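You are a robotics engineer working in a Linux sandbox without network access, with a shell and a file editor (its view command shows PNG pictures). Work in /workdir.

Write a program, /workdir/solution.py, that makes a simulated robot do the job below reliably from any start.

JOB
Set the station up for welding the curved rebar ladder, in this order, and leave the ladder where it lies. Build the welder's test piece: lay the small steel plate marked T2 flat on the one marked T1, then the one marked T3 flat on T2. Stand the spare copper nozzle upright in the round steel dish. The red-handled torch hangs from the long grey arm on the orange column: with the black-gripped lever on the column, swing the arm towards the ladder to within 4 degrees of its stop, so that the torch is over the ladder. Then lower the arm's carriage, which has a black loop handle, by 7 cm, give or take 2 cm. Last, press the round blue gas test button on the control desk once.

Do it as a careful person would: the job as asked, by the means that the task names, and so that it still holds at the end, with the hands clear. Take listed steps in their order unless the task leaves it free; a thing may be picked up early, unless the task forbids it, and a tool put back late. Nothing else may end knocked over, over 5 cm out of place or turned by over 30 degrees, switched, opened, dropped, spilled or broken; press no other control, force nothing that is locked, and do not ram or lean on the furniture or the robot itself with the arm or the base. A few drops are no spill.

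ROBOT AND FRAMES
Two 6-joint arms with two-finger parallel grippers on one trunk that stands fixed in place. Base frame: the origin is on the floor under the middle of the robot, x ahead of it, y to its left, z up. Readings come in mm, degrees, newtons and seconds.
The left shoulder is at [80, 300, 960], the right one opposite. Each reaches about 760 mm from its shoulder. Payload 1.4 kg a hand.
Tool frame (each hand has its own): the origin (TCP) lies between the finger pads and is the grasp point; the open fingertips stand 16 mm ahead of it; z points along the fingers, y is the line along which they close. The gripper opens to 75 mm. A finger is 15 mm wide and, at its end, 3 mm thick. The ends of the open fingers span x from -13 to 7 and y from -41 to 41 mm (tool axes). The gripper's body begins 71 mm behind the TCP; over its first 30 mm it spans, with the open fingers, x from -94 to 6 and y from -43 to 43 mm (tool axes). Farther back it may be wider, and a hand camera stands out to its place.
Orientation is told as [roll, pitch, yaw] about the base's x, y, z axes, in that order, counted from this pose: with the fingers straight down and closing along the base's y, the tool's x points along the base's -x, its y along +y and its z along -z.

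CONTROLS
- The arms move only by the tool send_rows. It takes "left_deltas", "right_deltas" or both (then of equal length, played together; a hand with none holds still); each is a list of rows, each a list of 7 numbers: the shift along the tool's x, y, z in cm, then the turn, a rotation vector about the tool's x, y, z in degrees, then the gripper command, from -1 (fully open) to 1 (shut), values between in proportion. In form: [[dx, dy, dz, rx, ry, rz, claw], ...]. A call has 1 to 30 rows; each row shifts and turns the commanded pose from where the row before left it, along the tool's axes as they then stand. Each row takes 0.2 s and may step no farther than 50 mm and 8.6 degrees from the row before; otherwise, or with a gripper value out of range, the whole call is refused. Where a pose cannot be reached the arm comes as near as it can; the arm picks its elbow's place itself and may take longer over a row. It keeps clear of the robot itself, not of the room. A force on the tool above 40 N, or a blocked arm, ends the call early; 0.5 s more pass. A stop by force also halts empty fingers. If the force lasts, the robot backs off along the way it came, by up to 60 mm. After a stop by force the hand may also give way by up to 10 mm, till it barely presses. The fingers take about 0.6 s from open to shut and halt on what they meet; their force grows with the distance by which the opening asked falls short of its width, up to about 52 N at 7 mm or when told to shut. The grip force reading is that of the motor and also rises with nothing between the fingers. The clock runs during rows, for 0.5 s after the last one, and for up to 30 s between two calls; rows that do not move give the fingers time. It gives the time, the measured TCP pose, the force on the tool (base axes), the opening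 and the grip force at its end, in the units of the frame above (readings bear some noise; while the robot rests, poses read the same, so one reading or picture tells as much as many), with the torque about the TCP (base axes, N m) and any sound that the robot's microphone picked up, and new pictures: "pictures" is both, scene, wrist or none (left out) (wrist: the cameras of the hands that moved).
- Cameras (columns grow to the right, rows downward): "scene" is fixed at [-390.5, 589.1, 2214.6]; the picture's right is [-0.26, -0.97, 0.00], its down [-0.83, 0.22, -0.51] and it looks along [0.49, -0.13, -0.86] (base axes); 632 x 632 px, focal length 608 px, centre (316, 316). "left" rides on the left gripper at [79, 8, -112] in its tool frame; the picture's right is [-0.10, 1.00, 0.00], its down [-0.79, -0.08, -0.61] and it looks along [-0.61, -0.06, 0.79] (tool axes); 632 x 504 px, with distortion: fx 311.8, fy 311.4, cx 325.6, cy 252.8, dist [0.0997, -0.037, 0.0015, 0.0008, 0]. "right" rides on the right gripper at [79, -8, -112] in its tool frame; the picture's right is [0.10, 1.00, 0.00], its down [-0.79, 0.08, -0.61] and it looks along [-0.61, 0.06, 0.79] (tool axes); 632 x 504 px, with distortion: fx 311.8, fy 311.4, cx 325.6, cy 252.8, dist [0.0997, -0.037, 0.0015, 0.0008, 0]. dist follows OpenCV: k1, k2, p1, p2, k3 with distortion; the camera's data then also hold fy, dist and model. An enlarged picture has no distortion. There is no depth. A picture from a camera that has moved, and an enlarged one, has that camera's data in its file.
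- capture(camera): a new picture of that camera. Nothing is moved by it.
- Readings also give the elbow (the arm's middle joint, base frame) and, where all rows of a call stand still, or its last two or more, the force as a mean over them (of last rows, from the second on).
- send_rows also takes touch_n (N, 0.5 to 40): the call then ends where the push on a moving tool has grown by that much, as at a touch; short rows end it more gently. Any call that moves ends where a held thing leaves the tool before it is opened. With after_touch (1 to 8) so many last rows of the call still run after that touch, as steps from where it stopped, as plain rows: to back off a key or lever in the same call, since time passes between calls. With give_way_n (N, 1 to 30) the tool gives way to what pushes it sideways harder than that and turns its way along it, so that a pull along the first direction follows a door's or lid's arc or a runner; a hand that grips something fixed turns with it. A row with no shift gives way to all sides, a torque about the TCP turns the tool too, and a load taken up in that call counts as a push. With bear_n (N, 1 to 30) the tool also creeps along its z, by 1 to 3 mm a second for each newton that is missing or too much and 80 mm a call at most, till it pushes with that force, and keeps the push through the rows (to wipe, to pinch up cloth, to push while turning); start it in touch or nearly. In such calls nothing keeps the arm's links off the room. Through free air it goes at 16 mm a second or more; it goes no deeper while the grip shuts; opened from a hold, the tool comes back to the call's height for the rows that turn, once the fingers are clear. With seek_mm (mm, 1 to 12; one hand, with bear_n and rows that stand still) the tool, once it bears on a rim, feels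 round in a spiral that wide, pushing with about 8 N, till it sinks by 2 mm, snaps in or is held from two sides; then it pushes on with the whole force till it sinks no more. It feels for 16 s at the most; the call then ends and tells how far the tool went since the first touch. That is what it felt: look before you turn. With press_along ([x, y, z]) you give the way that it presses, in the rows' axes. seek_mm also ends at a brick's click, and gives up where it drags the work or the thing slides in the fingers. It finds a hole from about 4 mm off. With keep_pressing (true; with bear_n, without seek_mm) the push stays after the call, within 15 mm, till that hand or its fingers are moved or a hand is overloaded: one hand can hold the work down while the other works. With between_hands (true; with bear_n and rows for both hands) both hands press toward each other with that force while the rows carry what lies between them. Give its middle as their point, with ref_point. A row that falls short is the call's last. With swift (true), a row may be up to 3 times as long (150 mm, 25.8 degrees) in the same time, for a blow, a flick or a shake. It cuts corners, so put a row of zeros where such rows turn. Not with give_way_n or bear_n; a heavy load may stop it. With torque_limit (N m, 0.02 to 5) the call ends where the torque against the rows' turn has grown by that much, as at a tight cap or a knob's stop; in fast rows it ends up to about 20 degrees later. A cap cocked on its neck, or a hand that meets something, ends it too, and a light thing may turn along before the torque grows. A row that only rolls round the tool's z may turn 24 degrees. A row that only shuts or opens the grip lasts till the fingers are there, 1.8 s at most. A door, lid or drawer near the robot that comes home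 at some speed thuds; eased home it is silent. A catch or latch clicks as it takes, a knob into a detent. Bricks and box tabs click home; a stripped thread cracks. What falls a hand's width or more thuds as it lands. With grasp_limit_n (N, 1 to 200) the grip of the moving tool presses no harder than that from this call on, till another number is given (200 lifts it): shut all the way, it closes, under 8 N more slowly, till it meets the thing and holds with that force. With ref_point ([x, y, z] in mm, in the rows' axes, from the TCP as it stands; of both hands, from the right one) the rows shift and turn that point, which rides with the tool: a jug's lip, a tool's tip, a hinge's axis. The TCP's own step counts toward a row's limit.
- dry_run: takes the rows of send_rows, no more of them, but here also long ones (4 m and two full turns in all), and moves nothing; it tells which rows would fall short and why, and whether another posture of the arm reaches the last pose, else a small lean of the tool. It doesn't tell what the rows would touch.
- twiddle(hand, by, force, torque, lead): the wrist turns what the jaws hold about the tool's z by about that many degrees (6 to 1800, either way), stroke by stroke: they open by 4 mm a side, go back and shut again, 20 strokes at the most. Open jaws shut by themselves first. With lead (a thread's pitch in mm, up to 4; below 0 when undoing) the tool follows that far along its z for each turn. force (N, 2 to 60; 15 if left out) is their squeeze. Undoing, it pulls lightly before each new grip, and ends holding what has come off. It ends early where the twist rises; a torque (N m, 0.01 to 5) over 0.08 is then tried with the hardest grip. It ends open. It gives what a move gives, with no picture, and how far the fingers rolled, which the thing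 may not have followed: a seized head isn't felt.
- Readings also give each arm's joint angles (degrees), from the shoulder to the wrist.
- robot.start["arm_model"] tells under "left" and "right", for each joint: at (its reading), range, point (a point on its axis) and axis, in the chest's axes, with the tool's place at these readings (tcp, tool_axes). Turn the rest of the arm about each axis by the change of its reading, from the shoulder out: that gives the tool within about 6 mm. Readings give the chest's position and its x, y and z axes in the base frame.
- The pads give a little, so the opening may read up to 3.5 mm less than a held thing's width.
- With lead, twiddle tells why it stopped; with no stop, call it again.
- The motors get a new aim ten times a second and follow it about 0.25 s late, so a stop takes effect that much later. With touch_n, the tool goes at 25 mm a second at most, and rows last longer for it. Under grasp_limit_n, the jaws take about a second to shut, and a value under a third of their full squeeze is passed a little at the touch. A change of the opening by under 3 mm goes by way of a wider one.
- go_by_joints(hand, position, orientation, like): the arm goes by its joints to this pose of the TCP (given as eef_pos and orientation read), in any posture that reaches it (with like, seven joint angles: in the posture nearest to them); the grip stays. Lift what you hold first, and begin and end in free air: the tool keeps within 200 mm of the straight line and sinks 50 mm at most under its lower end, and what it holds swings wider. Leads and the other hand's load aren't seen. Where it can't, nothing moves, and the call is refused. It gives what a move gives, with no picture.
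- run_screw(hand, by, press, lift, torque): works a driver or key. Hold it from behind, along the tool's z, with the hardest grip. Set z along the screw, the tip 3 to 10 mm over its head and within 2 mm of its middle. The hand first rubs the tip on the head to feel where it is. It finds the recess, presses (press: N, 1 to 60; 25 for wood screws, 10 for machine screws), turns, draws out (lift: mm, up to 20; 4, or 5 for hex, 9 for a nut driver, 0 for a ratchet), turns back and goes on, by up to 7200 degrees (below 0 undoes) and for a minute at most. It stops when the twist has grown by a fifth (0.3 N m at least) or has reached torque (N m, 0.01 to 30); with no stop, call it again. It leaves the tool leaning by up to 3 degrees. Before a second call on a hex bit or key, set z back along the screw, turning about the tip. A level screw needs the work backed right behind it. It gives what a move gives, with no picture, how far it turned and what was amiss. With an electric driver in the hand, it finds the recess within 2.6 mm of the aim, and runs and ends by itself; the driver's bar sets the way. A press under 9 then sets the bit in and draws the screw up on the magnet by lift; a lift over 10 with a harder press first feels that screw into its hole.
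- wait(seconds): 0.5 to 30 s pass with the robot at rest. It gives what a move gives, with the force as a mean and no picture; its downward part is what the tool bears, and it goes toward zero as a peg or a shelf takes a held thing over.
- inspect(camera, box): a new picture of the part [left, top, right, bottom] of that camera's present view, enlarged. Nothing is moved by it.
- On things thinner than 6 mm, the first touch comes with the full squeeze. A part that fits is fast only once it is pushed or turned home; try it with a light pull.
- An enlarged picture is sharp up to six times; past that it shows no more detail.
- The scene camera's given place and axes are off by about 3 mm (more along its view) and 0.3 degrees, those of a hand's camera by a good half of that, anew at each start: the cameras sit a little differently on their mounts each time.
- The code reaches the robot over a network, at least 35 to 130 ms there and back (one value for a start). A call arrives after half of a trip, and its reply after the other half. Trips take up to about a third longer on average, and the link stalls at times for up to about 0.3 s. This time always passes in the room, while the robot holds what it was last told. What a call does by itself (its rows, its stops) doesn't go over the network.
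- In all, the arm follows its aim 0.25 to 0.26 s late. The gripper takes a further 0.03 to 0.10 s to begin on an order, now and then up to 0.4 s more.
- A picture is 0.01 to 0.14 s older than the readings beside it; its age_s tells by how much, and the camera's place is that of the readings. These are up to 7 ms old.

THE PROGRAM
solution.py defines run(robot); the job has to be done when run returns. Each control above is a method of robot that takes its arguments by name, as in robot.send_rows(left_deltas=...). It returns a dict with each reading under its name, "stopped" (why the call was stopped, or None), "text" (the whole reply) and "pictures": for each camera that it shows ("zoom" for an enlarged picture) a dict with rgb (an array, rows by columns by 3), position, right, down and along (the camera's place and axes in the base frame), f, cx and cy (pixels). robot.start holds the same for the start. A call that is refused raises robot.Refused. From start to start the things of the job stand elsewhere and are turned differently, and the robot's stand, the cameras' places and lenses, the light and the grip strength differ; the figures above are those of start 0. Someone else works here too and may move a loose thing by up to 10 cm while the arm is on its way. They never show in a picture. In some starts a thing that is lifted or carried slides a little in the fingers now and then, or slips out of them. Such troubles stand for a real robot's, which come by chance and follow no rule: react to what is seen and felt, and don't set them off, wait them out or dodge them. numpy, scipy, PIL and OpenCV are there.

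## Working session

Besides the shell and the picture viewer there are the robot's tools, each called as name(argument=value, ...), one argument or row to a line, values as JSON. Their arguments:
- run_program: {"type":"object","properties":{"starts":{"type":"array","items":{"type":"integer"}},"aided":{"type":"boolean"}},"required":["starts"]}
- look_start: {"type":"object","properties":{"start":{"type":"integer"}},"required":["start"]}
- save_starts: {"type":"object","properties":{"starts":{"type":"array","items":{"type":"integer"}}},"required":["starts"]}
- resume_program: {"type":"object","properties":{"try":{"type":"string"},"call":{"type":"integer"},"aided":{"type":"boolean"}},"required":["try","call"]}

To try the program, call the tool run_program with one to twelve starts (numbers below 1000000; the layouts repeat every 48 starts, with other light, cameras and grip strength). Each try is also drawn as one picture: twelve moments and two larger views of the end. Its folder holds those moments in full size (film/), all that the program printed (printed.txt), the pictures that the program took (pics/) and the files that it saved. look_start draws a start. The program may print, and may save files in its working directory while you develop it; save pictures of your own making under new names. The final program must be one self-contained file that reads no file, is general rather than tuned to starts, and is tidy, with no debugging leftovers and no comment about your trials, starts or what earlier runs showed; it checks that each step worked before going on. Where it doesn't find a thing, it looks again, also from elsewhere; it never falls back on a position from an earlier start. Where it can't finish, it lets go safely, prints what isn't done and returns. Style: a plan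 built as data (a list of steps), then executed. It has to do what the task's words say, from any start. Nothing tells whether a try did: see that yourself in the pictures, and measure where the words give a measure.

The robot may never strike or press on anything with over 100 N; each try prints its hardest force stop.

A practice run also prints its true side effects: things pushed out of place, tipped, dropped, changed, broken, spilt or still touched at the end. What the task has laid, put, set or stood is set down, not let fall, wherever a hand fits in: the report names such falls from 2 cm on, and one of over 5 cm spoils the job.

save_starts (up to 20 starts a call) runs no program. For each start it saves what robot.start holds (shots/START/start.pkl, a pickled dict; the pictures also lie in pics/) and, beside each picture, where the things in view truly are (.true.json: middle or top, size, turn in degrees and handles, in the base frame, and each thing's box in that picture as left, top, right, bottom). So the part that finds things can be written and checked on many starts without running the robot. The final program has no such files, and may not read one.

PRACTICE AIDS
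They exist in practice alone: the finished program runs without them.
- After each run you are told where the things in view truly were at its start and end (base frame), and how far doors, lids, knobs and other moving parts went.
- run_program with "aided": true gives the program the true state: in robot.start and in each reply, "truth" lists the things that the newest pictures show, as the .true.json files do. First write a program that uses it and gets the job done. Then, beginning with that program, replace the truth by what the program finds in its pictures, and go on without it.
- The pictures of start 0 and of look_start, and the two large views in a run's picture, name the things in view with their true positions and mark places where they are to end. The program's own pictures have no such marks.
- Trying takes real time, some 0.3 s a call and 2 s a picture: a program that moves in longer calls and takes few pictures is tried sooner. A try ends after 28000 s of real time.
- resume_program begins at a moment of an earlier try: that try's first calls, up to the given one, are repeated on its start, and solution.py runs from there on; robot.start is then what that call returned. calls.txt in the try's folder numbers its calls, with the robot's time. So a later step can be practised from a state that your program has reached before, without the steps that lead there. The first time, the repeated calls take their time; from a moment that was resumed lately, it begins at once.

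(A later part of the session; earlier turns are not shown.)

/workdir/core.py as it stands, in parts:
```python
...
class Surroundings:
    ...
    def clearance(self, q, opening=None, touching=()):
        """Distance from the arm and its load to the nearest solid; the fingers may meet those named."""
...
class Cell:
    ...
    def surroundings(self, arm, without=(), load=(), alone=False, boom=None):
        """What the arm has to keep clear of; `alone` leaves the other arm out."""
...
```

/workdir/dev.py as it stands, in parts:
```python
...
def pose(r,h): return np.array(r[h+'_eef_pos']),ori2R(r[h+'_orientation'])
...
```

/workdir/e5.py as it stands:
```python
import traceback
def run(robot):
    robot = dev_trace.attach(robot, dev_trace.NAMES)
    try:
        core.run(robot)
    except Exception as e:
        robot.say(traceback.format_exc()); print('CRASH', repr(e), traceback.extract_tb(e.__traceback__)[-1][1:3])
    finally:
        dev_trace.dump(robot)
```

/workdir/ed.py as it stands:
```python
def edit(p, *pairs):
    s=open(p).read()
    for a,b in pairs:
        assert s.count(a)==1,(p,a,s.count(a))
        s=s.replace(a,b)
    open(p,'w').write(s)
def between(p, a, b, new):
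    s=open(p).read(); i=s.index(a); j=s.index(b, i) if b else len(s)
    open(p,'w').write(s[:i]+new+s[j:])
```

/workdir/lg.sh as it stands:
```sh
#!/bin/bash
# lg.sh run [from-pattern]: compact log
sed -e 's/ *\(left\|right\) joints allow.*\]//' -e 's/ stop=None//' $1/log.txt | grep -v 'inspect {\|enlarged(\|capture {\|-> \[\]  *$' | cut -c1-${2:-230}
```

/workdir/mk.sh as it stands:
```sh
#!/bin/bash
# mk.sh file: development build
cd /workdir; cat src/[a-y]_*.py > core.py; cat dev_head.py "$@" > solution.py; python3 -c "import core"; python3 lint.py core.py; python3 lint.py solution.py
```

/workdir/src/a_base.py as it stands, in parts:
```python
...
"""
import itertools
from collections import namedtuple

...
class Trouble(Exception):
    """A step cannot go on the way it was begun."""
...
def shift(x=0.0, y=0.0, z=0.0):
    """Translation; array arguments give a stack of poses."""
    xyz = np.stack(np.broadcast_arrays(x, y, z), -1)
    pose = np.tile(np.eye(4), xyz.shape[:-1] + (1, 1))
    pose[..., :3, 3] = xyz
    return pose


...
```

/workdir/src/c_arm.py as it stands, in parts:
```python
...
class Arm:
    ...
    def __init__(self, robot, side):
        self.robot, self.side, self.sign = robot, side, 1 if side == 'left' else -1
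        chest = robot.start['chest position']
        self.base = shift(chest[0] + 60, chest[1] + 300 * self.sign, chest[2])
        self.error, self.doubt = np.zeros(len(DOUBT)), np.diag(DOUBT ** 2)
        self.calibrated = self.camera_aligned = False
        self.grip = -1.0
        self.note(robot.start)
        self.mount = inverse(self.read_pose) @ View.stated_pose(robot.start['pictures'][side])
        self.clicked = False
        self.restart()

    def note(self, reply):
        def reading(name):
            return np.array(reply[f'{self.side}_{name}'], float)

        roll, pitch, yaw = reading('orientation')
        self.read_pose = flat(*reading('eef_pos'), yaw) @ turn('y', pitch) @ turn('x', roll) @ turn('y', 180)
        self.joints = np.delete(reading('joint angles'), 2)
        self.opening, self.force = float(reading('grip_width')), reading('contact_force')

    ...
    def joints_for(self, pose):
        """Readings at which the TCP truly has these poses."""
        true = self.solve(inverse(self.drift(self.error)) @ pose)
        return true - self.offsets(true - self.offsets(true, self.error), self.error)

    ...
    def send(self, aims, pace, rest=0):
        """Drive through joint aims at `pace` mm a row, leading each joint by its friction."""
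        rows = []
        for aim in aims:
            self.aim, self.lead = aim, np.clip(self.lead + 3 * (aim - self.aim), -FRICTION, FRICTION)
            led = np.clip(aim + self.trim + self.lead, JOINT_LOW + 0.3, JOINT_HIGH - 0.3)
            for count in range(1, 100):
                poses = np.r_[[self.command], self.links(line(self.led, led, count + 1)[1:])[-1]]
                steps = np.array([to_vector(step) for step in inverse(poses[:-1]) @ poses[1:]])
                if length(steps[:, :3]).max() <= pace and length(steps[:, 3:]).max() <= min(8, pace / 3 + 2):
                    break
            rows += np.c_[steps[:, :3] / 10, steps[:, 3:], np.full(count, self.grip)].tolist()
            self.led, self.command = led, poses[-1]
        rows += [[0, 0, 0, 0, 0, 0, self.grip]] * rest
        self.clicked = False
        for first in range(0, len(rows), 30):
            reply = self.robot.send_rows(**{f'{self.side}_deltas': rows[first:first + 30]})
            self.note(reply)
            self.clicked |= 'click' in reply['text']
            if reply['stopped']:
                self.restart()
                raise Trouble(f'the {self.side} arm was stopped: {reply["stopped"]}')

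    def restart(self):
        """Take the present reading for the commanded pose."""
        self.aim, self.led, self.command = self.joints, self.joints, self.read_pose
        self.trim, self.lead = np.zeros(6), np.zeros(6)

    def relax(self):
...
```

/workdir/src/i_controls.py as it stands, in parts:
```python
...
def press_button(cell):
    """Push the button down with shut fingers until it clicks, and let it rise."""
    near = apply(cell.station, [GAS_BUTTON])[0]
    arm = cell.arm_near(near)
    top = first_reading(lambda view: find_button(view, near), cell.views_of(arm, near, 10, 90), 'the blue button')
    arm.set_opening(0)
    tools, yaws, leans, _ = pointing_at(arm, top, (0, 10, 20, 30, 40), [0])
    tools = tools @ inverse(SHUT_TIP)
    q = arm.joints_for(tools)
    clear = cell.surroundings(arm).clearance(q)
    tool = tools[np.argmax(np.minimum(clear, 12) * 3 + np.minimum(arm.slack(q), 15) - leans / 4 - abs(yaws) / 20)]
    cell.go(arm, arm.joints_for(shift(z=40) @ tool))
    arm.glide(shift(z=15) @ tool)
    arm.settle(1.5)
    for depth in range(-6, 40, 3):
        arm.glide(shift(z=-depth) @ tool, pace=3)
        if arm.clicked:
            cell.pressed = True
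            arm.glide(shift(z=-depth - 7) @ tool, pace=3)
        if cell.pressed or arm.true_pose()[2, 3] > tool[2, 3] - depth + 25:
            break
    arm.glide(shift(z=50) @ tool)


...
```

```bash
cd /workdir; python3 - <<'EOF'
from ed import *
edit('src/c_arm.py',
("""        self.clicked = False
        self.restart()

    def note""", """        self.clicked = False
        self.restart()

    def note"""),
("""        roll, pitch, yaw = reading('orientation')
""", """        self.reading = {name: reading(name).tolist() for name in ('eef_pos', 'orientation', 'joint angles')}
        roll, pitch, yaw = reading('orientation')
"""),
("""            if reply['stopped']:
                self.restart()
                raise Trouble(f'the {self.side} arm was stopped: {reply["stopped"]}')

    def restart(self):
        \"\"\"Take the present reading for the commanded pose.\"\"\"
        self.aim, self.led, self.command = self.joints, self.joints, self.read_pose
        self.trim, self.lead = np.zeros(6), np.zeros(6)
""", """            if reply['stopped'] or 'out of reach' in reply['text']:
                self.restart()
                raise Trouble(f'the {self.side} arm was stopped: {reply["stopped"] or "out of reach"}')

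    def restart(self):
        \"\"\"Make the present reading the commanded pose.\"\"\"
        self.aim, self.led, self.command = self.joints, self.joints, self.read_pose
        self.trim, self.lead = np.zeros(6), np.zeros(6)
        with contextlib.suppress(self.robot.Refused):
            self.note(self.robot.go_by_joints(hand=self.side, position=self.reading['eef_pos'],
                                              orientation=self.reading['orientation'], like=self.reading['joint angles']))
"""))
edit('src/a_base.py', ("import itertools\n", "import contextlib\nimport itertools\n"))
edit('src/i_controls.py',
("""    q = arm.joints_for(tools)
    clear = cell.surroundings(arm).clearance(q)
    tool = tools[np.argmax(np.minimum(clear, 12) * 3 + np.minimum(arm.slack(q), 15) - leans / 4 - abs(yaws) / 20)]
""", """    q = arm.joints_for(shift(z=[0, 50])[:, None] @ tools)
    clear, slack = cell.surroundings(arm).clearance(q).min(0), arm.slack(q).min(0)
    tool = tools[np.argmax(np.minimum(clear, 12) * 3 + np.minimum(slack, 15) - leans / 4 - abs(yaws) / 20)]
"""))
EOF
./mk.sh e5.py
```

```text
(no output)
```

run_program(
  starts=[1,3,6,7,8,9],
)

```text
start 1: the program ran to its end; ended at 216 s after 117 calls; force stops 0; side effects: none; picture: runs/022_start1/film.png
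truly, at the start (base frame, mm): steel test coupon middle [673.0, 72.0, 905.0], turned 5.0 degrees; steel test coupon middle [590.0, -70.0, 905.0], turned -174.0 degrees; steel test coupon middle [562.0, -209.0, 905.0], turned -70.0 degrees; copper gas nozzle middle [636.0, -455.0, 936.0], turned 126.0 degrees; steel parts dish middle [563.0, -344.0, 921.0], turned -2.0 degrees; torch swing lever middle [473.0, 852.0, 1192.0], turned to 25.0 degrees (shut 0.0, open 32.0); torch lift carriage middle [479.0, 809.0, 1257.0], slid to 90.0 (shut -8.0, open 100.0); gas test button middle [218.0, 625.0, 930.0], slid to -0.0 (shut 0.0, open 5.0); curved rebar ladder middle [1495.0, -395.0, 913.0], turned 180.0 degrees; weld button middle [310.0, 625.0, 930.0], slid to -0.0 (shut 0.0, open 5.0); ribbed cross bar middle [666.0, -174.0, 904.0], turned -88.0 degrees; wire brush middle [805.0, 360.0, 920.0], turned -87.0 degrees; ribbed cross bar middle [696.0, -162.0, 904.0], turned -89.0 degrees; bend button middle [126.0, 625.0, 930.0], slid to -0.0 (shut 0.0, open 5.0); pusher valve knob middle [310.0, 715.0, 938.0], turned to 0.0 degrees (shut 0.0, open 76.0); ribbed cross bar middle [726.0, -150.0, 904.0], turned -91.0 degrees
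truly, at the end (base frame, mm): steel test coupon middle [593.0, -73.0, 915.0], turned -13.0 degrees; steel test coupon middle [590.0, -70.0, 905.0], turned -174.0 degrees; steel test coupon middle [584.0, -65.0, 925.0], turned -11.0 degrees; copper gas nozzle middle [636.0, -455.0, 936.0], turned 126.0 degrees; steel parts dish middle [563.0, -344.0, 921.0], turned -2.0 degrees; torch swing lever middle [473.0, 852.0, 1192.0], turned to 25.0 degrees (shut 0.0, open 32.0); torch lift carriage middle [479.0, 809.0, 1257.0], slid to 90.0 (shut -8.0, open 100.0); gas test button middle [218.0, 625.0, 930.0], slid to -0.0 (shut 0.0, open 5.0); curved rebar ladder middle [1495.0, -395.0, 913.0], turned 180.0 degrees; weld button middle [310.0, 625.0, 930.0], slid to -0.0 (shut 0.0, open 5.0); pusher valve knob middle [310.0, 715.0, 938.0], turned to 0.0 degrees (shut 0.0, open 76.0); bend button middle [126.0, 625.0, 930.0], slid to -0.0 (shut 0.0, open 5.0); clamp valve knob middle [218.0, 715.0, 938.0], turned to 0.0 degrees (shut 0.0, open 76.0); current dial middle [126.0, 715.0, 941.0], turned to 0.0 degrees (shut 0.0, open 240.0); return button middle [34.0, 625.0, 930.0], slid to -0.0 (shut 0.0, open 5.0); welder switch middle [34.0, 715.0, 938.0], turned to 0.0 degrees (shut 0.0, open 76.0)
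truly, parts that move: torch swing lever turns from 0 (shut) to 32 (open) degrees: 25 at the start, 25 to 25 on the way, 25 at the end; torch lift carriage slides from -8 (shut) to 100 (open) mm: 90 at the start, 90 to 90 on the way, 90 at the end; gas test button slides from 0 (shut) to 5 (open) mm: -0 at the start, -0 to -0 on the way, -0 at the end; weld button slides from 0 (shut) to 5 (open) mm: -0 at the start, -0 to -0 on the way, -0 at the end; bend button slides from 0 (shut) to 5 (open) mm: -0 at the start, -0 to -0 on the way, -0 at the end; pusher valve knob turns from 0 (shut) to 76 (open) degrees: 0 at the start, 0 to 0 on the way, 0 at the end; return button slides from 0 (shut) to 5 (open) mm: -0 at the start, -0 to -0 on the way, -0 at the end; clamp valve knob turns from 0 (shut) to 76 (open) degrees: 0 at the start, 0 to 0 on the way, 0 at the end
lay plate T3 on T2: T3 is no longer where it was
lay plate T3 on T2: the right arm was stopped: stopped in row 1 (right hand): the held thing left the tool; the commanded pose is now the measured one
lay plate T3 on T2: T3 is out of reach
lay plate T3 on T2: T3 is out of reach
lay plate T3 on T2: T3 is out of reach
lay plate T3 on T2: T3 is out of reach
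lay plate T3 on T2: T3 is out of reach
lay plate T3 on T2: T3 is out of reach
not done: lay plate T3 on T2
not done: stand the nozzle in the dish
not done: swing the torch arm to its stop
not done: lower the carriage
not done: press the gas test button

start 3: the program ran to its end; ended at 365 s after 205 calls; force stops 0; side effects: none; picture: runs/022_start3/film.png
truly, at the start (base frame, mm): steel test coupon middle [495.0, 304.0, 905.0], turned -137.0 degrees; steel test coupon middle [389.0, 84.0, 905.0], turned 46.0 degrees; steel test coupon middle [486.0, -59.0, 905.0], turned 54.0 degrees; copper gas nozzle middle [587.0, -384.0, 936.0], turned -117.0 degrees; steel parts dish middle [611.0, -218.0, 921.0], turned 38.0 degrees; torch swing lever middle [273.0, 952.0, 1192.0], turned to 25.0 degrees (shut 0.0, open 32.0); torch lift carriage middle [279.0, 909.0, 1257.0], slid to 90.0 (shut -8.0, open 100.0); gas test button middle [18.0, 725.0, 930.0], slid to -0.0 (shut 0.0, open 5.0); curved rebar ladder middle [1295.0, -295.0, 913.0], turned 180.0 degrees; wire brush middle [605.0, 460.0, 920.0], turned -87.0 degrees; spanner middle [665.0, 390.0, 904.0], turned -96.0 degrees; ribbed cross bar middle [595.0, 27.0, 904.0], turned -88.0 degrees; ribbed cross bar middle [625.0, 39.0, 904.0], turned -89.0 degrees; ribbed cross bar middle [655.0, 51.0, 904.0], turned -91.0 degrees
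truly, at the end (base frame, mm): steel test coupon middle [390.0, 82.0, 915.0], turned -134.0 degrees; steel test coupon middle [389.0, 84.0, 905.0], turned 46.0 degrees; steel test coupon middle [389.0, 84.0, 925.0], turned 49.0 degrees; copper gas nozzle middle [598.0, -221.0, 951.0], turned -100.0 degrees; steel parts dish middle [611.0, -218.0, 921.0], turned 38.0 degrees; torch swing lever middle [270.0, 953.0, 1192.0], turned to 0.0 degrees (shut 0.0, open 32.0); torch lift carriage middle [257.0, 911.0, 1185.0], slid to 17.6 (shut -8.0, open 100.0); gas test button middle [18.0, 725.0, 930.0], slid to -0.0 (shut 0.0, open 5.0); curved rebar ladder middle [1295.0, -295.0, 913.0], turned 180.0 degrees; weld button middle [110.0, 725.0, 930.0], slid to -0.0 (shut 0.0, open 5.0); wire brush middle [605.0, 460.0, 920.0], turned -87.0 degrees; pusher valve knob middle [110.0, 815.0, 938.0], turned to 0.0 degrees (shut 0.0, open 76.0); torch arm middle [336.0, 852.0, 1269.0], slid to 100.0 (shut 0.0, open 220.0); spanner middle [665.0, 390.0, 904.0], turned -96.0 degrees; clamp valve knob middle [18.0, 815.0, 938.0], turned to 0.0 degrees (shut 0.0, open 76.0)
truly, parts that move: torch swing lever turns from 0 (shut) to 32 (open) degrees: 25 at the start, -0 to 25 on the way, 0 at the end; torch lift carriage slides from -8 (shut) to 100 (open) mm: 90 at the start, 17.6 to 90 on the way, 17.6 at the end; gas test button slides from 0 (shut) to 5 (open) mm: -0 at the start, -0 to 5 on the way, -0 at the end; weld button slides from 0 (shut) to 5 (open) mm: -0 at the start, -0 to -0 on the way, -0 at the end; pusher valve knob turns from 0 (shut) to 76 (open) degrees: 0 at the start, 0 to 0 on the way, 0 at the end; clamp valve knob turns from 0 (shut) to 76 (open)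 degrees: 0 at the start, 0 to 0 on the way, 0 at the end; near outer centring finger slides from 0 (shut) to 170 (open) mm: 0 at the start, 0 to 0 on the way, 0 at the end; bend button slides from 0 (shut) to 5 (open) mm: -0 at the start, -0 to -0 on the way, -0 at the end

start 6: the program ran to its end; ended at 822 s after 407 calls; force stops 0; side effects: none; picture: runs/022_start6/film.png
truly, at the start (base frame, mm): steel test coupon middle [665.0, 115.0, 905.0], turned 170.0 degrees; steel test coupon middle [502.0, -44.0, 905.0], turned 144.0 degrees; steel test coupon middle [599.0, -8.0, 905.0], turned 7.0 degrees; copper gas nozzle middle [716.0, -419.0, 936.0], turned -172.0 degrees; steel parts dish middle [586.0, -221.0, 921.0], turned 99.0 degrees; torch swing lever middle [273.0, 952.0, 1192.0], turned to 25.0 degrees (shut 0.0, open 32.0); torch lift carriage middle [279.0, 909.0, 1257.0], slid to 90.0 (shut -8.0, open 100.0); gas test button middle [18.0, 725.0, 930.0], slid to -0.0 (shut 0.0, open 5.0); curved rebar ladder middle [1295.0, -295.0, 913.0], turned 180.0 degrees; wire brush middle [605.0, 460.0, 920.0], turned -87.0 degrees; spanner middle [665.0, 390.0, 904.0], turned -96.0 degrees
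truly, at the end (base frame, mm): steel test coupon middle [505.0, -45.0, 915.0], turned 144.0 degrees; steel test coupon middle [502.0, -44.0, 905.0], turned 144.0 degrees; steel test coupon middle [509.0, -48.0, 925.0], turned -35.0 degrees; copper gas nozzle middle [586.0, -222.0, 951.0], turned -149.0 degrees; steel parts dish middle [586.0, -221.0, 921.0], turned 99.0 degrees; torch swing lever middle [270.0, 953.0, 1192.0], turned to 0.0 degrees (shut 0.0, open 32.0); torch lift carriage middle [257.0, 911.0, 1189.0], slid to 21.4 (shut -8.0, open 100.0); gas test button middle [18.0, 725.0, 930.0], slid to -0.0 (shut 0.0, open 5.0); curved rebar ladder middle [1295.0, -295.0, 913.0], turned 180.0 degrees; weld button middle [110.0, 725.0, 930.0], slid to -0.0 (shut 0.0, open 5.0); wire brush middle [605.0, 460.0, 920.0], turned -87.0 degrees; pusher valve knob middle [110.0, 815.0, 938.0], turned to 0.0 degrees (shut 0.0, open 76.0); torch arm middle [336.0, 852.0, 1273.0], slid to 100.0 (shut 0.0, open 220.0); spanner middle [665.0, 390.0, 904.0], turned -96.0 degrees; clamp valve knob middle [18.0, 815.0, 938.0], turned to 0.0 degrees (shut 0.0, open 76.0)
truly, parts that move: torch swing lever turns from 0 (shut) to 32 (open) degrees: 25 at the start, -0 to 25 on the way, 0 at the end; torch lift carriage slides from -8 (shut) to 100 (open) mm: 90 at the start, 21.4 to 90 on the way, 21.4 at the end; gas test button slides from 0 (shut) to 5 (open) mm: -0 at the start, -0 to 5 on the way, -0 at the end; weld button slides from 0 (shut) to 5 (open) mm: -0 at the start, -0 to -0 on the way, -0 at the end; pusher valve knob turns from 0 (shut) to 76 (open) degrees: 0 at the start, 0 to 0 on the way, 0 at the end; clamp valve knob turns from 0 (shut) to 76 (open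) degrees: 0 at the start, 0 to 0 on the way, 0 at the end; near outer centring finger slides from 0 (shut) to 170 (open) mm: 0 at the start, 0 to 0 on the way, 0 at the end; pusher jaw slides from 0 (shut) to 130 (open) mm: 0 at the start, 0 to 0 on the way, 0 at the end
lay plate T3 on T2: T3 is no longer where it was
stand the nozzle in the dish: nozzle is nowhere to be seen
stand the nozzle in the dish: nozzle is no longer where it was
stand the nozzle in the dish: nozzle is no longer where it was

start 7: the program ran to its end; ended at 649 s after 398 calls; force stops 0; side effects: none; picture: runs/022_start7/film.png
truly, at the start (base frame, mm): steel test coupon middle [563.0, 137.0, 905.0], turned -162.0 degrees; steel test coupon middle [492.0, -71.0, 905.0], turned -40.0 degrees; steel test coupon middle [507.0, -192.0, 905.0], turned -166.0 degrees; copper gas nozzle middle [603.0, -472.0, 936.0], turned 61.0 degrees; steel parts dish middle [746.0, -453.0, 921.0], turned 140.0 degrees; torch swing lever middle [423.0, 902.0, 1192.0], turned to 25.0 degrees (shut 0.0, open 32.0); torch lift carriage middle [429.0, 859.0, 1257.0], slid to 90.0 (shut -8.0, open 100.0); gas test button middle [168.0, 675.0, 930.0], slid to -0.0 (shut 0.0, open 5.0); curved rebar ladder middle [1445.0, -345.0, 913.0], turned 180.0 degrees; ribbed cross bar middle [745.0, -187.0, 904.0], turned -88.0 degrees; wire brush middle [755.0, 410.0, 920.0], turned -87.0 degrees; weld button middle [260.0, 675.0, 930.0], slid to -0.0 (shut 0.0, open 5.0); ribbed cross bar middle [775.0, -175.0, 904.0], turned -89.0 degrees; spanner middle [815.0, 340.0, 904.0], turned -96.0 degrees; ribbed cross bar middle [805.0, -163.0, 904.0], turned -91.0 degrees
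truly, at the end (base frame, mm): steel test coupon middle [495.0, -73.0, 915.0], turned 140.0 degrees; steel test coupon middle [492.0, -71.0, 905.0], turned -40.0 degrees; steel test coupon middle [493.0, -72.0, 925.0], turned 149.0 degrees; copper gas nozzle middle [749.0, -453.0, 951.0], turned 57.0 degrees; steel parts dish middle [746.0, -453.0, 921.0], turned 140.0 degrees; torch swing lever middle [420.0, 903.0, 1192.0], turned to 0.0 degrees (shut 0.0, open 32.0); torch lift carriage middle [407.0, 861.0, 1182.0], slid to 14.4 (shut -8.0, open 100.0); gas test button middle [168.0, 675.0, 930.0], slid to -0.0 (shut 0.0, open 5.0); curved rebar ladder middle [1445.0, -345.0, 913.0], turned 180.0 degrees; weld button middle [260.0, 675.0, 930.0], slid to -0.0 (shut 0.0, open 5.0); pusher valve knob middle [260.0, 765.0, 938.0], turned to 0.0 degrees (shut 0.0, open 76.0); bend button middle [76.0, 675.0, 930.0], slid to -0.0 (shut 0.0, open 5.0); clamp valve knob middle [168.0, 765.0, 938.0], turned to 0.0 degrees (shut 0.0, open 76.0); current dial middle [76.0, 765.0, 941.0], turned to 0.0 degrees (shut 0.0, open 240.0); torch arm middle [486.0, 802.0, 1266.0], slid to 100.0 (shut 0.0, open 220.0); welder switch middle [-16.0, 765.0, 938.0], turned to 0.0 degrees (shut 0.0, open 76.0)
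truly, parts that move: torch swing lever turns from 0 (shut) to 32 (open) degrees: 25 at the start, -0 to 25 on the way, 0 at the end; torch lift carriage slides from -8 (shut) to 100 (open) mm: 90 at the start, 14.4 to 90 on the way, 14.4 at the end; gas test button slides from 0 (shut) to 5 (open) mm: -0 at the start, -0 to 5 on the way, -0 at the end; weld button slides from 0 (shut) to 5 (open) mm: -0 at the start, -0 to -0 on the way, -0 at the end; pusher valve knob turns from 0 (shut) to 76 (open) degrees: 0 at the start, 0 to 0 on the way, 0 at the end; bend button slides from 0 (shut) to 5 (open) mm: -0 at the start, -0 to -0 on the way, -0 at the end; clamp valve knob turns from 0 (shut) to 76 (open) degrees: 0 at the start, 0 to 0 on the way, 0 at the end; current dial turns from 0 (shut) to 240 (open) degrees: 0 at the start, 0 to 0 on the way, 0 at the end
lay plate T3 on T2: T3 is no longer where it was
stand the nozzle in the dish: nozzle cannot be set down as it is held
stand the nozzle in the dish: nozzle is out of reach

start 8: the program ran to its end; ended at 158 s after 110 calls; force stops 0; side effects: nozzle is still touched; picture: runs/022_start8/film.png
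truly, at the start (base frame, mm): steel test coupon middle [559.0, 119.0, 905.0], turned -91.0 degrees; steel test coupon middle [622.0, -111.0, 905.0], turned -121.0 degrees; steel test coupon middle [634.0, -190.0, 905.0], turned -180.0 degrees; copper gas nozzle middle [521.0, -482.0, 936.0], turned 152.0 degrees; steel parts dish middle [598.0, -335.0, 921.0], turned -58.0 degrees; torch swing lever middle [473.0, 852.0, 1192.0], turned to 25.0 degrees (shut 0.0, open 32.0); torch lift carriage middle [479.0, 809.0, 1257.0], slid to 90.0 (shut -8.0, open 100.0); gas test button middle [218.0, 625.0, 930.0], slid to -0.0 (shut 0.0, open 5.0); curved rebar ladder middle [1495.0, -395.0, 913.0], turned 180.0 degrees; weld button middle [310.0, 625.0, 930.0], slid to -0.0 (shut 0.0, open 5.0); ribbed cross bar middle [739.0, -174.0, 904.0], turned -88.0 degrees; ribbed cross bar middle [769.0, -162.0, 904.0], turned -89.0 degrees; wire brush middle [805.0, 360.0, 920.0], turned -87.0 degrees; bend button middle [126.0, 625.0, 930.0], slid to -0.0 (shut 0.0, open 5.0); pusher valve knob middle [310.0, 715.0, 938.0], turned to 0.0 degrees (shut 0.0, open 76.0); ribbed cross bar middle [799.0, -150.0, 904.0], turned -91.0 degrees
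truly, at the end (base frame, mm): steel test coupon middle [630.0, -115.0, 915.0], turned -119.0 degrees; steel test coupon middle [622.0, -111.0, 905.0], turned -121.0 degrees; steel test coupon middle [636.0, -115.0, 925.0], turned -130.0 degrees; copper gas nozzle middle [516.0, -482.0, 986.0], turned 152.0 degrees; steel parts dish middle [598.0, -335.0, 921.0], turned -58.0 degrees; torch swing lever middle [473.0, 852.0, 1192.0], turned to 25.0 degrees (shut 0.0, open 32.0); torch lift carriage middle [479.0, 809.0, 1257.0], slid to 90.0 (shut -8.0, open 100.0); gas test button middle [218.0, 625.0, 930.0], slid to -0.0 (shut 0.0, open 5.0); curved rebar ladder middle [1495.0, -395.0, 913.0], turned 180.0 degrees; bend button middle [126.0, 625.0, 930.0], slid to -0.0 (shut 0.0, open 5.0); weld button middle [310.0, 625.0, 930.0], slid to -0.0 (shut 0.0, open 5.0); clamp valve knob middle [218.0, 715.0, 938.0], turned to 0.0 degrees (shut 0.0, open 76.0); current dial middle [126.0, 715.0, 941.0], turned to 0.0 degrees (shut 0.0, open 240.0); pusher valve knob middle [310.0, 715.0, 938.0], turned to 0.0 degrees (shut 0.0, open 76.0); welder switch middle [34.0, 715.0, 938.0], turned to 0.0 degrees (shut 0.0, open 76.0); ribbed cross bar middle [739.0, -174.0, 904.0], turned -88.0 degrees
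truly, parts that move: torch swing lever turns from 0 (shut) to 32 (open) degrees: 25 at the start, 25 to 25 on the way, 25 at the end; torch lift carriage slides from -8 (shut) to 100 (open) mm: 90 at the start, 90 to 90 on the way, 90 at the end; gas test button slides from 0 (shut) to 5 (open) mm: -0 at the start, -0 to -0 on the way, -0 at the end; weld button slides from 0 (shut) to 5 (open) mm: -0 at the start, -0 to -0 on the way, -0 at the end; bend button slides from 0 (shut) to 5 (open) mm: -0 at the start, -0 to -0 on the way, -0 at the end; pusher valve knob turns from 0 (shut) to 76 (open) degrees: 0 at the start, 0 to 0 on the way, 0 at the end; return button slides from 0 (shut) to 5 (open) mm: -0 at the start, -0 to -0 on the way, -0 at the end; clamp valve knob turns from 0 (shut) to 76 (open) degrees: 0 at the start, 0 to 0 on the way, 0 at the end
stand the nozzle in the dish: nozzle cannot be set down as it is held
stand the nozzle in the dish: nozzle cannot be set down as it is held
stand the nozzle in the dish: nozzle cannot be set down as it is held
stand the nozzle in the dish: nozzle cannot be set down as it is held
stand the nozzle in the dish: nozzle cannot be set down as it is held
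stand the nozzle in the dish: nozzle cannot be set down as it is held
stand the nozzle in the dish: nozzle cannot be set down as it is held
stand the nozzle in the dish: nozzle cannot be set down as it is held
nozzle cannot be set down as it is held
not done: stand the nozzle in the dish
not done: swing the torch arm to its stop
not done: lower the carriage
not done: press the gas test button

start 9: the program ran to its end; ended at 358 s after 202 calls; force stops 0; side effects: none; picture: runs/022_start9/film.png
truly, at the start (base frame, mm): steel test coupon middle [517.0, -240.0, 905.0], turned 127.0 degrees; steel test coupon middle [453.0, -402.0, 905.0], turned -102.0 degrees; steel test coupon middle [335.0, -564.0, 905.0], turned -39.0 degrees; copper gas nozzle middle [269.0, -838.0, 936.0], turned -168.0 degrees; steel parts dish middle [184.0, -591.0, 921.0], turned 141.0 degrees; torch swing lever middle [831.0, 233.0, 1192.0], turned to 25.0 degrees (shut 0.0, open 32.0); torch lift carriage middle [805.0, 198.0, 1257.0], slid to 90.0 (shut -8.0, open 100.0); gas test button middle [490.0, 252.0, 930.0], slid to -0.0 (shut 0.0, open 5.0); curved rebar ladder middle [672.0, -1372.0, 913.0], turned 135.0 degrees; return button middle [360.0, 383.0, 930.0], slid to -0.0 (shut 0.0, open 5.0); current dial middle [489.0, 381.0, 941.0], turned to 0.0 degrees (shut 0.0, open 240.0); welder switch middle [424.0, 446.0, 938.0], turned to 0.0 degrees (shut 0.0, open 76.0); weld button middle [555.0, 187.0, 930.0], slid to -0.0 (shut 0.0, open 5.0); clamp valve knob middle [554.0, 316.0, 938.0], turned to 0.0 degrees (shut 0.0, open 76.0); main switch middle [359.0, 511.0, 938.0], turned to 0.0 degrees (shut 0.0, open 76.0); pusher valve knob middle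 [619.0, 251.0, 938.0], turned to 0.0 degrees (shut 0.0, open 76.0)
truly, at the end (base frame, mm): steel test coupon middle [451.0, -404.0, 915.0], turned 78.0 degrees; steel test coupon middle [453.0, -402.0, 905.0], turned -102.0 degrees; steel test coupon middle [449.0, -402.0, 925.0], turned -82.0 degrees; copper gas nozzle middle [187.0, -598.0, 951.0], turned -159.0 degrees; steel parts dish middle [184.0, -591.0, 921.0], turned 141.0 degrees; torch swing lever middle [829.0, 235.0, 1192.0], turned to 0.0 degrees (shut 0.0, open 32.0); torch lift carriage middle [790.0, 214.0, 1182.0], slid to 14.7 (shut -8.0, open 100.0); gas test button middle [490.0, 252.0, 930.0], slid to -0.0 (shut 0.0, open 5.0); curved rebar ladder middle [672.0, -1372.0, 913.0], turned 135.0 degrees; ammeter needle middle [369.0, 548.0, 988.0], turned to -0.0 degrees (shut 0.0, open 270.0); return button middle [360.0, 383.0, 930.0], slid to -0.0 (shut 0.0, open 5.0); main switch middle [359.0, 511.0, 938.0], turned to 0.0 degrees (shut 0.0, open 76.0); welder switch middle [424.0, 446.0, 938.0], turned to 0.0 degrees (shut 0.0, open 76.0); bend button middle [425.0, 317.0, 930.0], slid to -0.0 (shut 0.0, open 5.0); current dial middle [489.0, 381.0, 941.0], turned to 0.0 degrees (shut 0.0, open 240.0); clamp valve knob middle [554.0, 316.0, 938.0], turned to 0.0 degrees (shut 0.0, open 76.0)
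truly, parts that move: torch swing lever turns from 0 (shut) to 32 (open) degrees: 25 at the start, -0 to 25 on the way, 0 at the end; torch lift carriage slides from -8 (shut) to 100 (open) mm: 90 at the start, 14.7 to 90 on the way, 14.7 at the end; gas test button slides from 0 (shut) to 5 (open) mm: -0 at the start, -0 to 5 on the way, -0 at the end; return button slides from 0 (shut) to 5 (open) mm: -0 at the start, -0 to -0 on the way, -0 at the end; current dial turns from 0 (shut) to 240 (open) degrees: 0 at the start, 0 to 0 on the way, 0 at the end; welder switch turns from 0 (shut) to 76 (open) degrees: 0 at the start, 0 to 0 on the way, 0 at the end; weld button slides from 0 (shut) to 5 (open) mm: -0 at the start, -0 to -0 on the way, -0 at the end; clamp valve knob turns from 0 (shut) to 76 (open) degrees: 0 at the start, 0 to 0 on the way, 0 at the end
```

```bash
cd /workdir; ./lg.sh runs/022_start1 250 | sed -n '/^put_on( T3/,$p' | grep -v "park(" | head -120 | tail -85
```

```text
put_on( T3 T2 ) {
 find( T3 ) {
#73 t=128.3 right rows=4 pos=[500.5, -223.6, 1036.0] F=[6.9, 0.9, 5.1] w=75.0 g=0.2
   view(right ) -> view74  
   locate( right view74 ) -> True  
  view( right ) -> view74  
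  take_note( [T3] [view74 [547.4,-201.4,900.0] 150] ) -> [T3] T3<604.5 -165.3 900.0 y104 t0.0> 
 } find -> right  
 plan_move( T3 T2 ) -> Move(12 right open=75.0 lean=51 at=[-0.0, -4.0, 2.0] spot=None)  [2s]
 find( T2 right ) {
#75 t=134.0 right rows=6 pos=[510.4, -108.2, 1036.6] F=[-0.9, -1.0, 0.0] w=75.0 g=0.1
   view(right ) -> view76  
   locate( right view76 ) -> True  
  view( right ) -> view76  
  take_note( [T2] [view76 [577.7,-67.3,910.0] 150] ) -> [T2] T2<577.8 -67.3 910.0 y167 t0.0> 
 } find -> right  
 find( T3 right ) {
#77 t=137.2 right rows=5 pos=[535.9, -194.6, 1023.1] F=[7.6, 1.7, 3.0] w=75.0 g=0.0
   view(right ) -> view78  
   locate( right view78 ) -> True  
  view( right ) -> view78  
  take_note( [T3] [view78 [604.5,-165.3,900.0] 150] ) -> [T3] T3<604.5 -165.6 900.0 y103 t0.0> 
 } find -> right  
 plan_move( T3 T2 ) -> Move(12 right open=75.0 lean=51 at=[-0.0, -4.0, 2.0] spot=None)  [2s]
 pick( T3 Move(12 right open=75.0 lean=51 at=[-0.0, -4.0, 2.0] spot=None) ) {
#79 t=141.7 right rows=2 pos=[535.9, -194.9, 1022.9] F=[5.0, 1.6, 2.7] w=75.0 g=0.1
#80 t=145.5 right rows=16 pos=[602.2, -179.1, 955.4] F=[-1.9, 0.6, 0.6] w=75.0 g=0.1
  settle(right 3 ) -> None [2.3,-0.1,1.6,0.2,0.6,-0.0] calls=0 
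   view(right ) -> view81  
   locate( right view81 ) -> False  
   locate( right view81 ) -> False  
  view( right ) -> view81  
   fit view81 <604.5 -165.6 900.0 y103 t0.0> -> Fit(<601.0 -165.6 900.0 y103 t0.0> sup=0.73 shown=1.00) moved [0.8,3.4,0.0,0.0,0.0,0.1]
#82 t=147.2 right rows=3 pos=[609.9, -177.6, 931.5] F=[-2.3, -0.6, 1.0] w=75.0 g=0.1
  glide(right <596.9 -166.6 930.0 y-167 t129.0> ) -> None off[-1.1,-1.3,-3.1] 
#83 t=148.1 right rows=1 pos=[610.1, -175.7, 933.8] F=[-1.4, -0.2, -1.4] w=75.0 g=0.1
#84 t=148.9 right rows=1 pos=[611.9, -177.1, 935.4] F=[-0.5, -0.2, -0.9] w=75.0 g=0.0
#85 t=149.8 right rows=1 pos=[611.3, -175.1, 935.3] F=[0.2, -0.7, -0.7] w=75.0 g=0.0
#86 t=150.6 right rows=1 pos=[611.5, -176.1, 935.2] F=[1.5, -0.5, 0.0] w=75.0 g=0.0
  settle(right 0.80 ) -> None [-0.8,0.0,0.1,0.2,-0.1,-0.1] calls=4 
#87 t=151.6 right rows=2 pos=[611.6, -175.9, 924.6] F=[3.5, 1.1, 2.3] w=75.0 g=0.1
  glide(right <596.9 -166.6 917.0 y-167 t129.0> pace=8) -> None off[0.6,0.4,3.1] 
#88 t=152.5 right rows=1 pos=[610.0, -177.1, 919.2] F=[-5.8, -0.5, 1.1] w=75.0 g=0.1
#89 t=153.3 right rows=1 pos=[611.7, -175.7, 922.4] F=[-10.3, -3.0, -1.1] w=75.0 g=0.1
  settle(right 1.50 ) -> None [-1.3,0.4,0.1,0.1,-0.1,0.2] calls=2 
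#90 t=154.6 right rows=2 pos=[612.4, -175.7, 923.9] F=[-2.5, -0.6, 0.0] w=69.3 g=55.1
#91 t=156.2 right rows=5 pos=[597.4, -179.6, 927.5] F=[0.1, 0.6, -5.1] w=69.3 g=55.2
  glide(right <596.9 -166.6 927.0 y-167 t129.0> <592.3 -167.7 946.8 y-167 t129.0> pace=8) -> None off[-9.1,-2.3,-23.8] 
#92 t=157.3 right rows=2 pos=[602.4, -177.1, 948.8] F=[-2.1, 0.4, -5.3] w=69.3 g=54.8
#93 t=158.2 right rows=1 pos=[606.9, -178.1, 953.6] F=[-4.0, -0.2, -4.6] w=69.3 g=55.4
  settle(right 4 ) -> None [-1.6,-1.0,-1.0,0.2,-0.1,0.2] calls=2 
  view(right ) -> view94  
    fit view94 <596.1 -167.8 930.7 y103 t0.0> -> Fit(<600.3 -166.8 931.4 y103 t8.4> sup=0.79 shown=0.65) moved [0.0,-4.3,0.7,-8.4,0.0,-0.0]
  check_hold( view94 ) -> None  
 } pick -> None  
 deliver( T2 ) {
  best_goal( arr(180, 4, 4) arr(180,) ) -> <577.8 -67.3 920.0 y157 t0.0>  
  carry( <577.8 -67.3 920.0 y157 t0.0> ) {
#95 t=161.7 right rows=13 pos=[587.9, -89.2, 982.1] F=[-11.1, -2.9, -6.7] w=69.3 g=54.5
#96 t=162.6 right rows=1 pos=[581.7, -88.0, 968.0] F=[9.0, 1.7, 0.4] w=69.3 g=55.0
#97 t=163.4 right rows=1 pos=[583.0, -86.5, 972.0] F=[5.8, 0.8, -0.1] w=69.3 g=55.2
   settle(right 3 ) -> None [-0.7,0.3,-0.0,-0.0,0.1,0.0] calls=2 
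    view(right ) -> view98  
    locate( right view98 ) -> False  
    locate( right view98 ) -> False  
   view( right ) -> view98  
     fit view98 <576.1 -70.5 950.9 y157 t0.1> -> Fit(<575.9 -70.9 947.3 y157 t8.9> sup=1.00 shown=0.65) moved [0.0,0.4,-3.6,8.8,-0.0,-0.0]
   check_hold( view98 ) -> None  
  } carry -> view98  
   fit view98 <577.8 -67.3 910.0 y167 t0.0> -> Fit(<583.3 -58.6 910.0 y168 t0.0> sup=0.53 shown=0.92) moved [-3.5,-9.7,0.0,0.0,0.0,0.6]
  best_goal( arr(180, 4, 4) arr(180,) ) -> <583.3 -58.6 920.0 y168 t0.0>  
  set_down( <583.3 -58.6 920.0 y168 t0.0> ) {
#99 t=166.1 right rows=6 pos=[593.0, -79.6, 957.9] F=[-13.9, -1.0, -4.0] w=69.3 g=55.0
   glide(right <581.6 -66.4 950.8 y-102 t128.4> pace=8) -> None off[3.0,-0.6,3.6] 
#100 t=167.6 right rows=1 pos=[594.2, -76.1, 964.7] F=[-11.8, -0.3, -2.7] w=0.0 g=42.2 stop=stopped in row 1 (right hand): the held thing left the tool; the commanded pose is now the measured one | stopped in row 1 (right hand): the held thing left t
#101 go_by_joints {'hand': 'right', 'position': [594.2, -76.1, 964.7], 'orientation': [0.2, -55.0, 77.9], 'like': [12.7, 56.6, 0.0, 34.7, 58.1, 41.8, -51.4]}
   settle(right 1.50 ) RAISED Trouble('the right arm was stopped: stopped in row 1 (right hand): the held thing left the tool; the commanded pose is now the measured one')
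  set_down( <583.3 -58.6 920.0 y168 t0.0> ) RAISED Trouble('the right arm was stopped: stopped in row 1 (right hand): the held thing left the tool; the commanded pose is now the measured one')
 deliver( T2 ) RAISED Trouble('the right arm was stopped: stopped in row 1 (right hand): the held thing left the tool; the commanded pose is now the measured one')
put_on( T3 T2 ) RAISED Trouble('the right arm was stopped: stopped in row 1 (right hand): the held thing left the tool; the commanded pose is now the measured one')
recover( ) {
#102 t=169.3 right rows=1 pos=[592.8, -76.1, 965.2] F=[-9.3, -0.8, -3.1] w=0.0 g=42.2
#103 t=170.8 right rows=2 pos=[592.9, -76.1, 966.7] F=[-3.9, -0.7, -0.5] w=59.3 g=0.1
#104 t=172.6 right rows=6 pos=[583.1, -117.6, 993.4] F=[-1.3, 0.1, -2.3] w=59.3 g=0.0
 glide(right <574.9 -106.2 996.2 y-100 t127.1> <574.9 -106.2 996.2 y-100 t127.1> ) -> None off[-0.6,1.3,-6.9] 
```

```bash
cd /workdir; ./lg.sh runs/022_start8 250 | sed -n '/^put_on( nozzle/,$p' | grep -v "park(" | head -50
```

```text
put_on( nozzle dish ) {
 plan_move( nozzle dish ) -> Move(5 right open=60 lean=30 at=[-0.0, 0.0, 38.0] spot=None)  
 find( dish right ) {
#95 t=134.5 right rows=9 pos=[543.4, -329.3, 1062.4] F=[-1.7, 0.3, -1.1] w=56.3 g=0.0
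   view(right ) -> view96  
   locate( right view96 ) -> True  
  view( right ) -> view96  
#97 t=139.9 right rows=20 pos=[522.0, -399.2, 1068.8] F=[1.7, 0.0, 0.7] w=56.3 g=0.0
   view(right ) -> view98  
   locate( right view98 ) -> True  
  view( right ) -> view98  
  take_note( [dish] [view98 [604.5,-333.9,900.0] 150] ) -> [dish] dish<602.8 -334.0 900.0 y0 t0.0> 
 } find -> right  
 find( nozzle right ) {
#99 t=145.3 right rows=20 pos=[470.3, -463.3, 1057.4] F=[6.6, -2.3, 4.0] w=56.3 g=0.0
   view(right ) -> view100  
   locate( right view100 ) -> True  
  view( right ) -> view100  
  take_note( [nozzle] [view100 [528.1,-479.1,900.0] 150] ) -> [nozzle] nozzle<527.0 -480.5 900.0 y0 t0.0> 
 } find -> right  
 plan_move( nozzle dish ) -> Move(5 right open=60 lean=30 at=[-0.0, 0.0, 38.0] spot=None)  
 pick( nozzle Move(5 right open=60 lean=30 at=[-0.0, 0.0, 38.0] spot=None) ) {
#101 t=147.5 right rows=2 pos=[469.7, -463.8, 1057.1] F=[4.6, -1.7, 3.6] w=60.1 g=0.1
#102 t=148.9 right rows=4 pos=[501.9, -478.1, 1051.5] F=[-8.2, 2.1, -4.0] w=60.1 g=0.1
#103 t=149.7 right rows=1 pos=[496.6, -479.4, 1031.9] F=[-0.6, 1.1, 1.2] w=60.1 g=0.1
  settle(right 3 ) -> None [0.3,-0.6,1.5,0.3,-0.3,-0.0] calls=1 
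   view(right ) -> view104  
   locate( right view104 ) -> True  
  view( right ) -> view104  
   fit view104 <527.0 -480.5 900.0 y0 t0.0> -> Fit(<527.2 -481.0 900.0 y0 t0.0> sup=0.98 shown=1.00) moved [0.2,-0.4,0.0,0.0,0.0,0.0]
#105 t=152.7 right rows=10 pos=[518.5, -487.2, 965.6] F=[0.7, -0.3, 2.5] w=60.1 g=0.0
  glide(right <525.0 -480.2 955.4 y160 t150.0> pace=8) -> None off[1.4,-0.5,1.3] 
#106 t=153.4 right rows=1 pos=[518.1, -486.0, 965.0] F=[7.1, -3.4, 2.0] w=60.1 g=0.0
  settle(right 1.50 ) -> None [-0.9,0.9,-0.3,-0.1,-0.2,-0.2] calls=1 
#107 t=154.8 right rows=2 pos=[516.5, -485.8, 963.5] F=[4.6, -0.3, 2.8] w=22.4 g=53.7
#108 t=156.9 right rows=8 pos=[511.1, -482.8, 1008.3] F=[-6.0, 2.2, -5.5] w=22.4 g=52.5
  glide(right <525.0 -480.2 965.4 y160 t150.0> <519.4 -478.1 1005.7 y160 t150.0> pace=8) -> None off[-0.8,1.5,-6.2] 
#109 t=157.7 right rows=1 pos=[511.6, -485.5, 1014.2] F=[5.2, -1.4, -0.4] w=22.4 g=52.7
  settle(right 4 ) -> None [0.1,-1.2,0.5,0.1,0.2,0.2] calls=1 
  view(right ) -> view110  
    fit view110 <520.3 -479.7 949.2 y-0 t0.4> -> Fit(<521.1 -480.0 953.2 y0 t8.7> sup=1.00 shown=0.53) moved [0.8,-0.3,4.1,-3.1,-8.6,-0.0]
  check_hold( view110 ) -> None  
 } pick -> None  
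 deliver( dish ) {
  best_goal( arr(612, 4, 4) arr(612,) ) RAISED Trouble('nozzle cannot be set down as it is held')
 deliver( dish ) RAISED Trouble('nozzle cannot be set down as it is held')
put_on( nozzle dish ) RAISED Trouble('nozzle cannot be set down as it is held')
recover( ) {
 put_aside( ) {
  best_goal( arr(720, 4, 4) arr(720,) ) RAISED Trouble('nozzle cannot be set down as it is held')
```

```bash
cd /workdir; cat sv.py; python3 sv.py runs/022_start1 81 94 98; cp v/m.png v/m1.png; python3 sv.py runs/022_start8 104 110; cp v/m.png v/m2.png
```

```text
"""sv.py run n1 n2 ...: montage of saved views with their fits drawn."""
import sys, cv2, numpy as np, core, dev_trace
run = sys.argv[1]; ims = []
for n in sys.argv[2:]:
    v = dev_trace.load(f'{run}/views/{n}.pkl'); im = v.rgb.copy()
    edge = cv2.morphologyEx(v.valid, cv2.MORPH_GRADIENT, np.ones((2, 2))) > 0; im[edge] = (0, 120, 255)
    for samples, before, after in getattr(v, 'fits', []):
        for pose, c in ((before, (255, 255, 0)), (after, (255, 0, 0))):
            for p in v.project(core.apply(pose, samples[:, :3])):
                if 0 <= p[0] < im.shape[1] - 1 and 0 <= p[1] < im.shape[0] - 1: im[int(round(p[1])), int(round(p[0]))] = c
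    im = cv2.resize(im, (632, 504)) if im.shape[:2] != (504, 632) else im
    cv2.putText(im, n, (5, 20), 0, 0.7, (255, 255, 0), 2); ims.append(im)
while len(ims) % 2: ims.append(np.zeros_like(ims[0]))
cv2.imwrite('v/m.png', np.vstack([np.hstack(ims[i:i + 2]) for i in range(0, len(ims), 2)])[..., ::-1])
```

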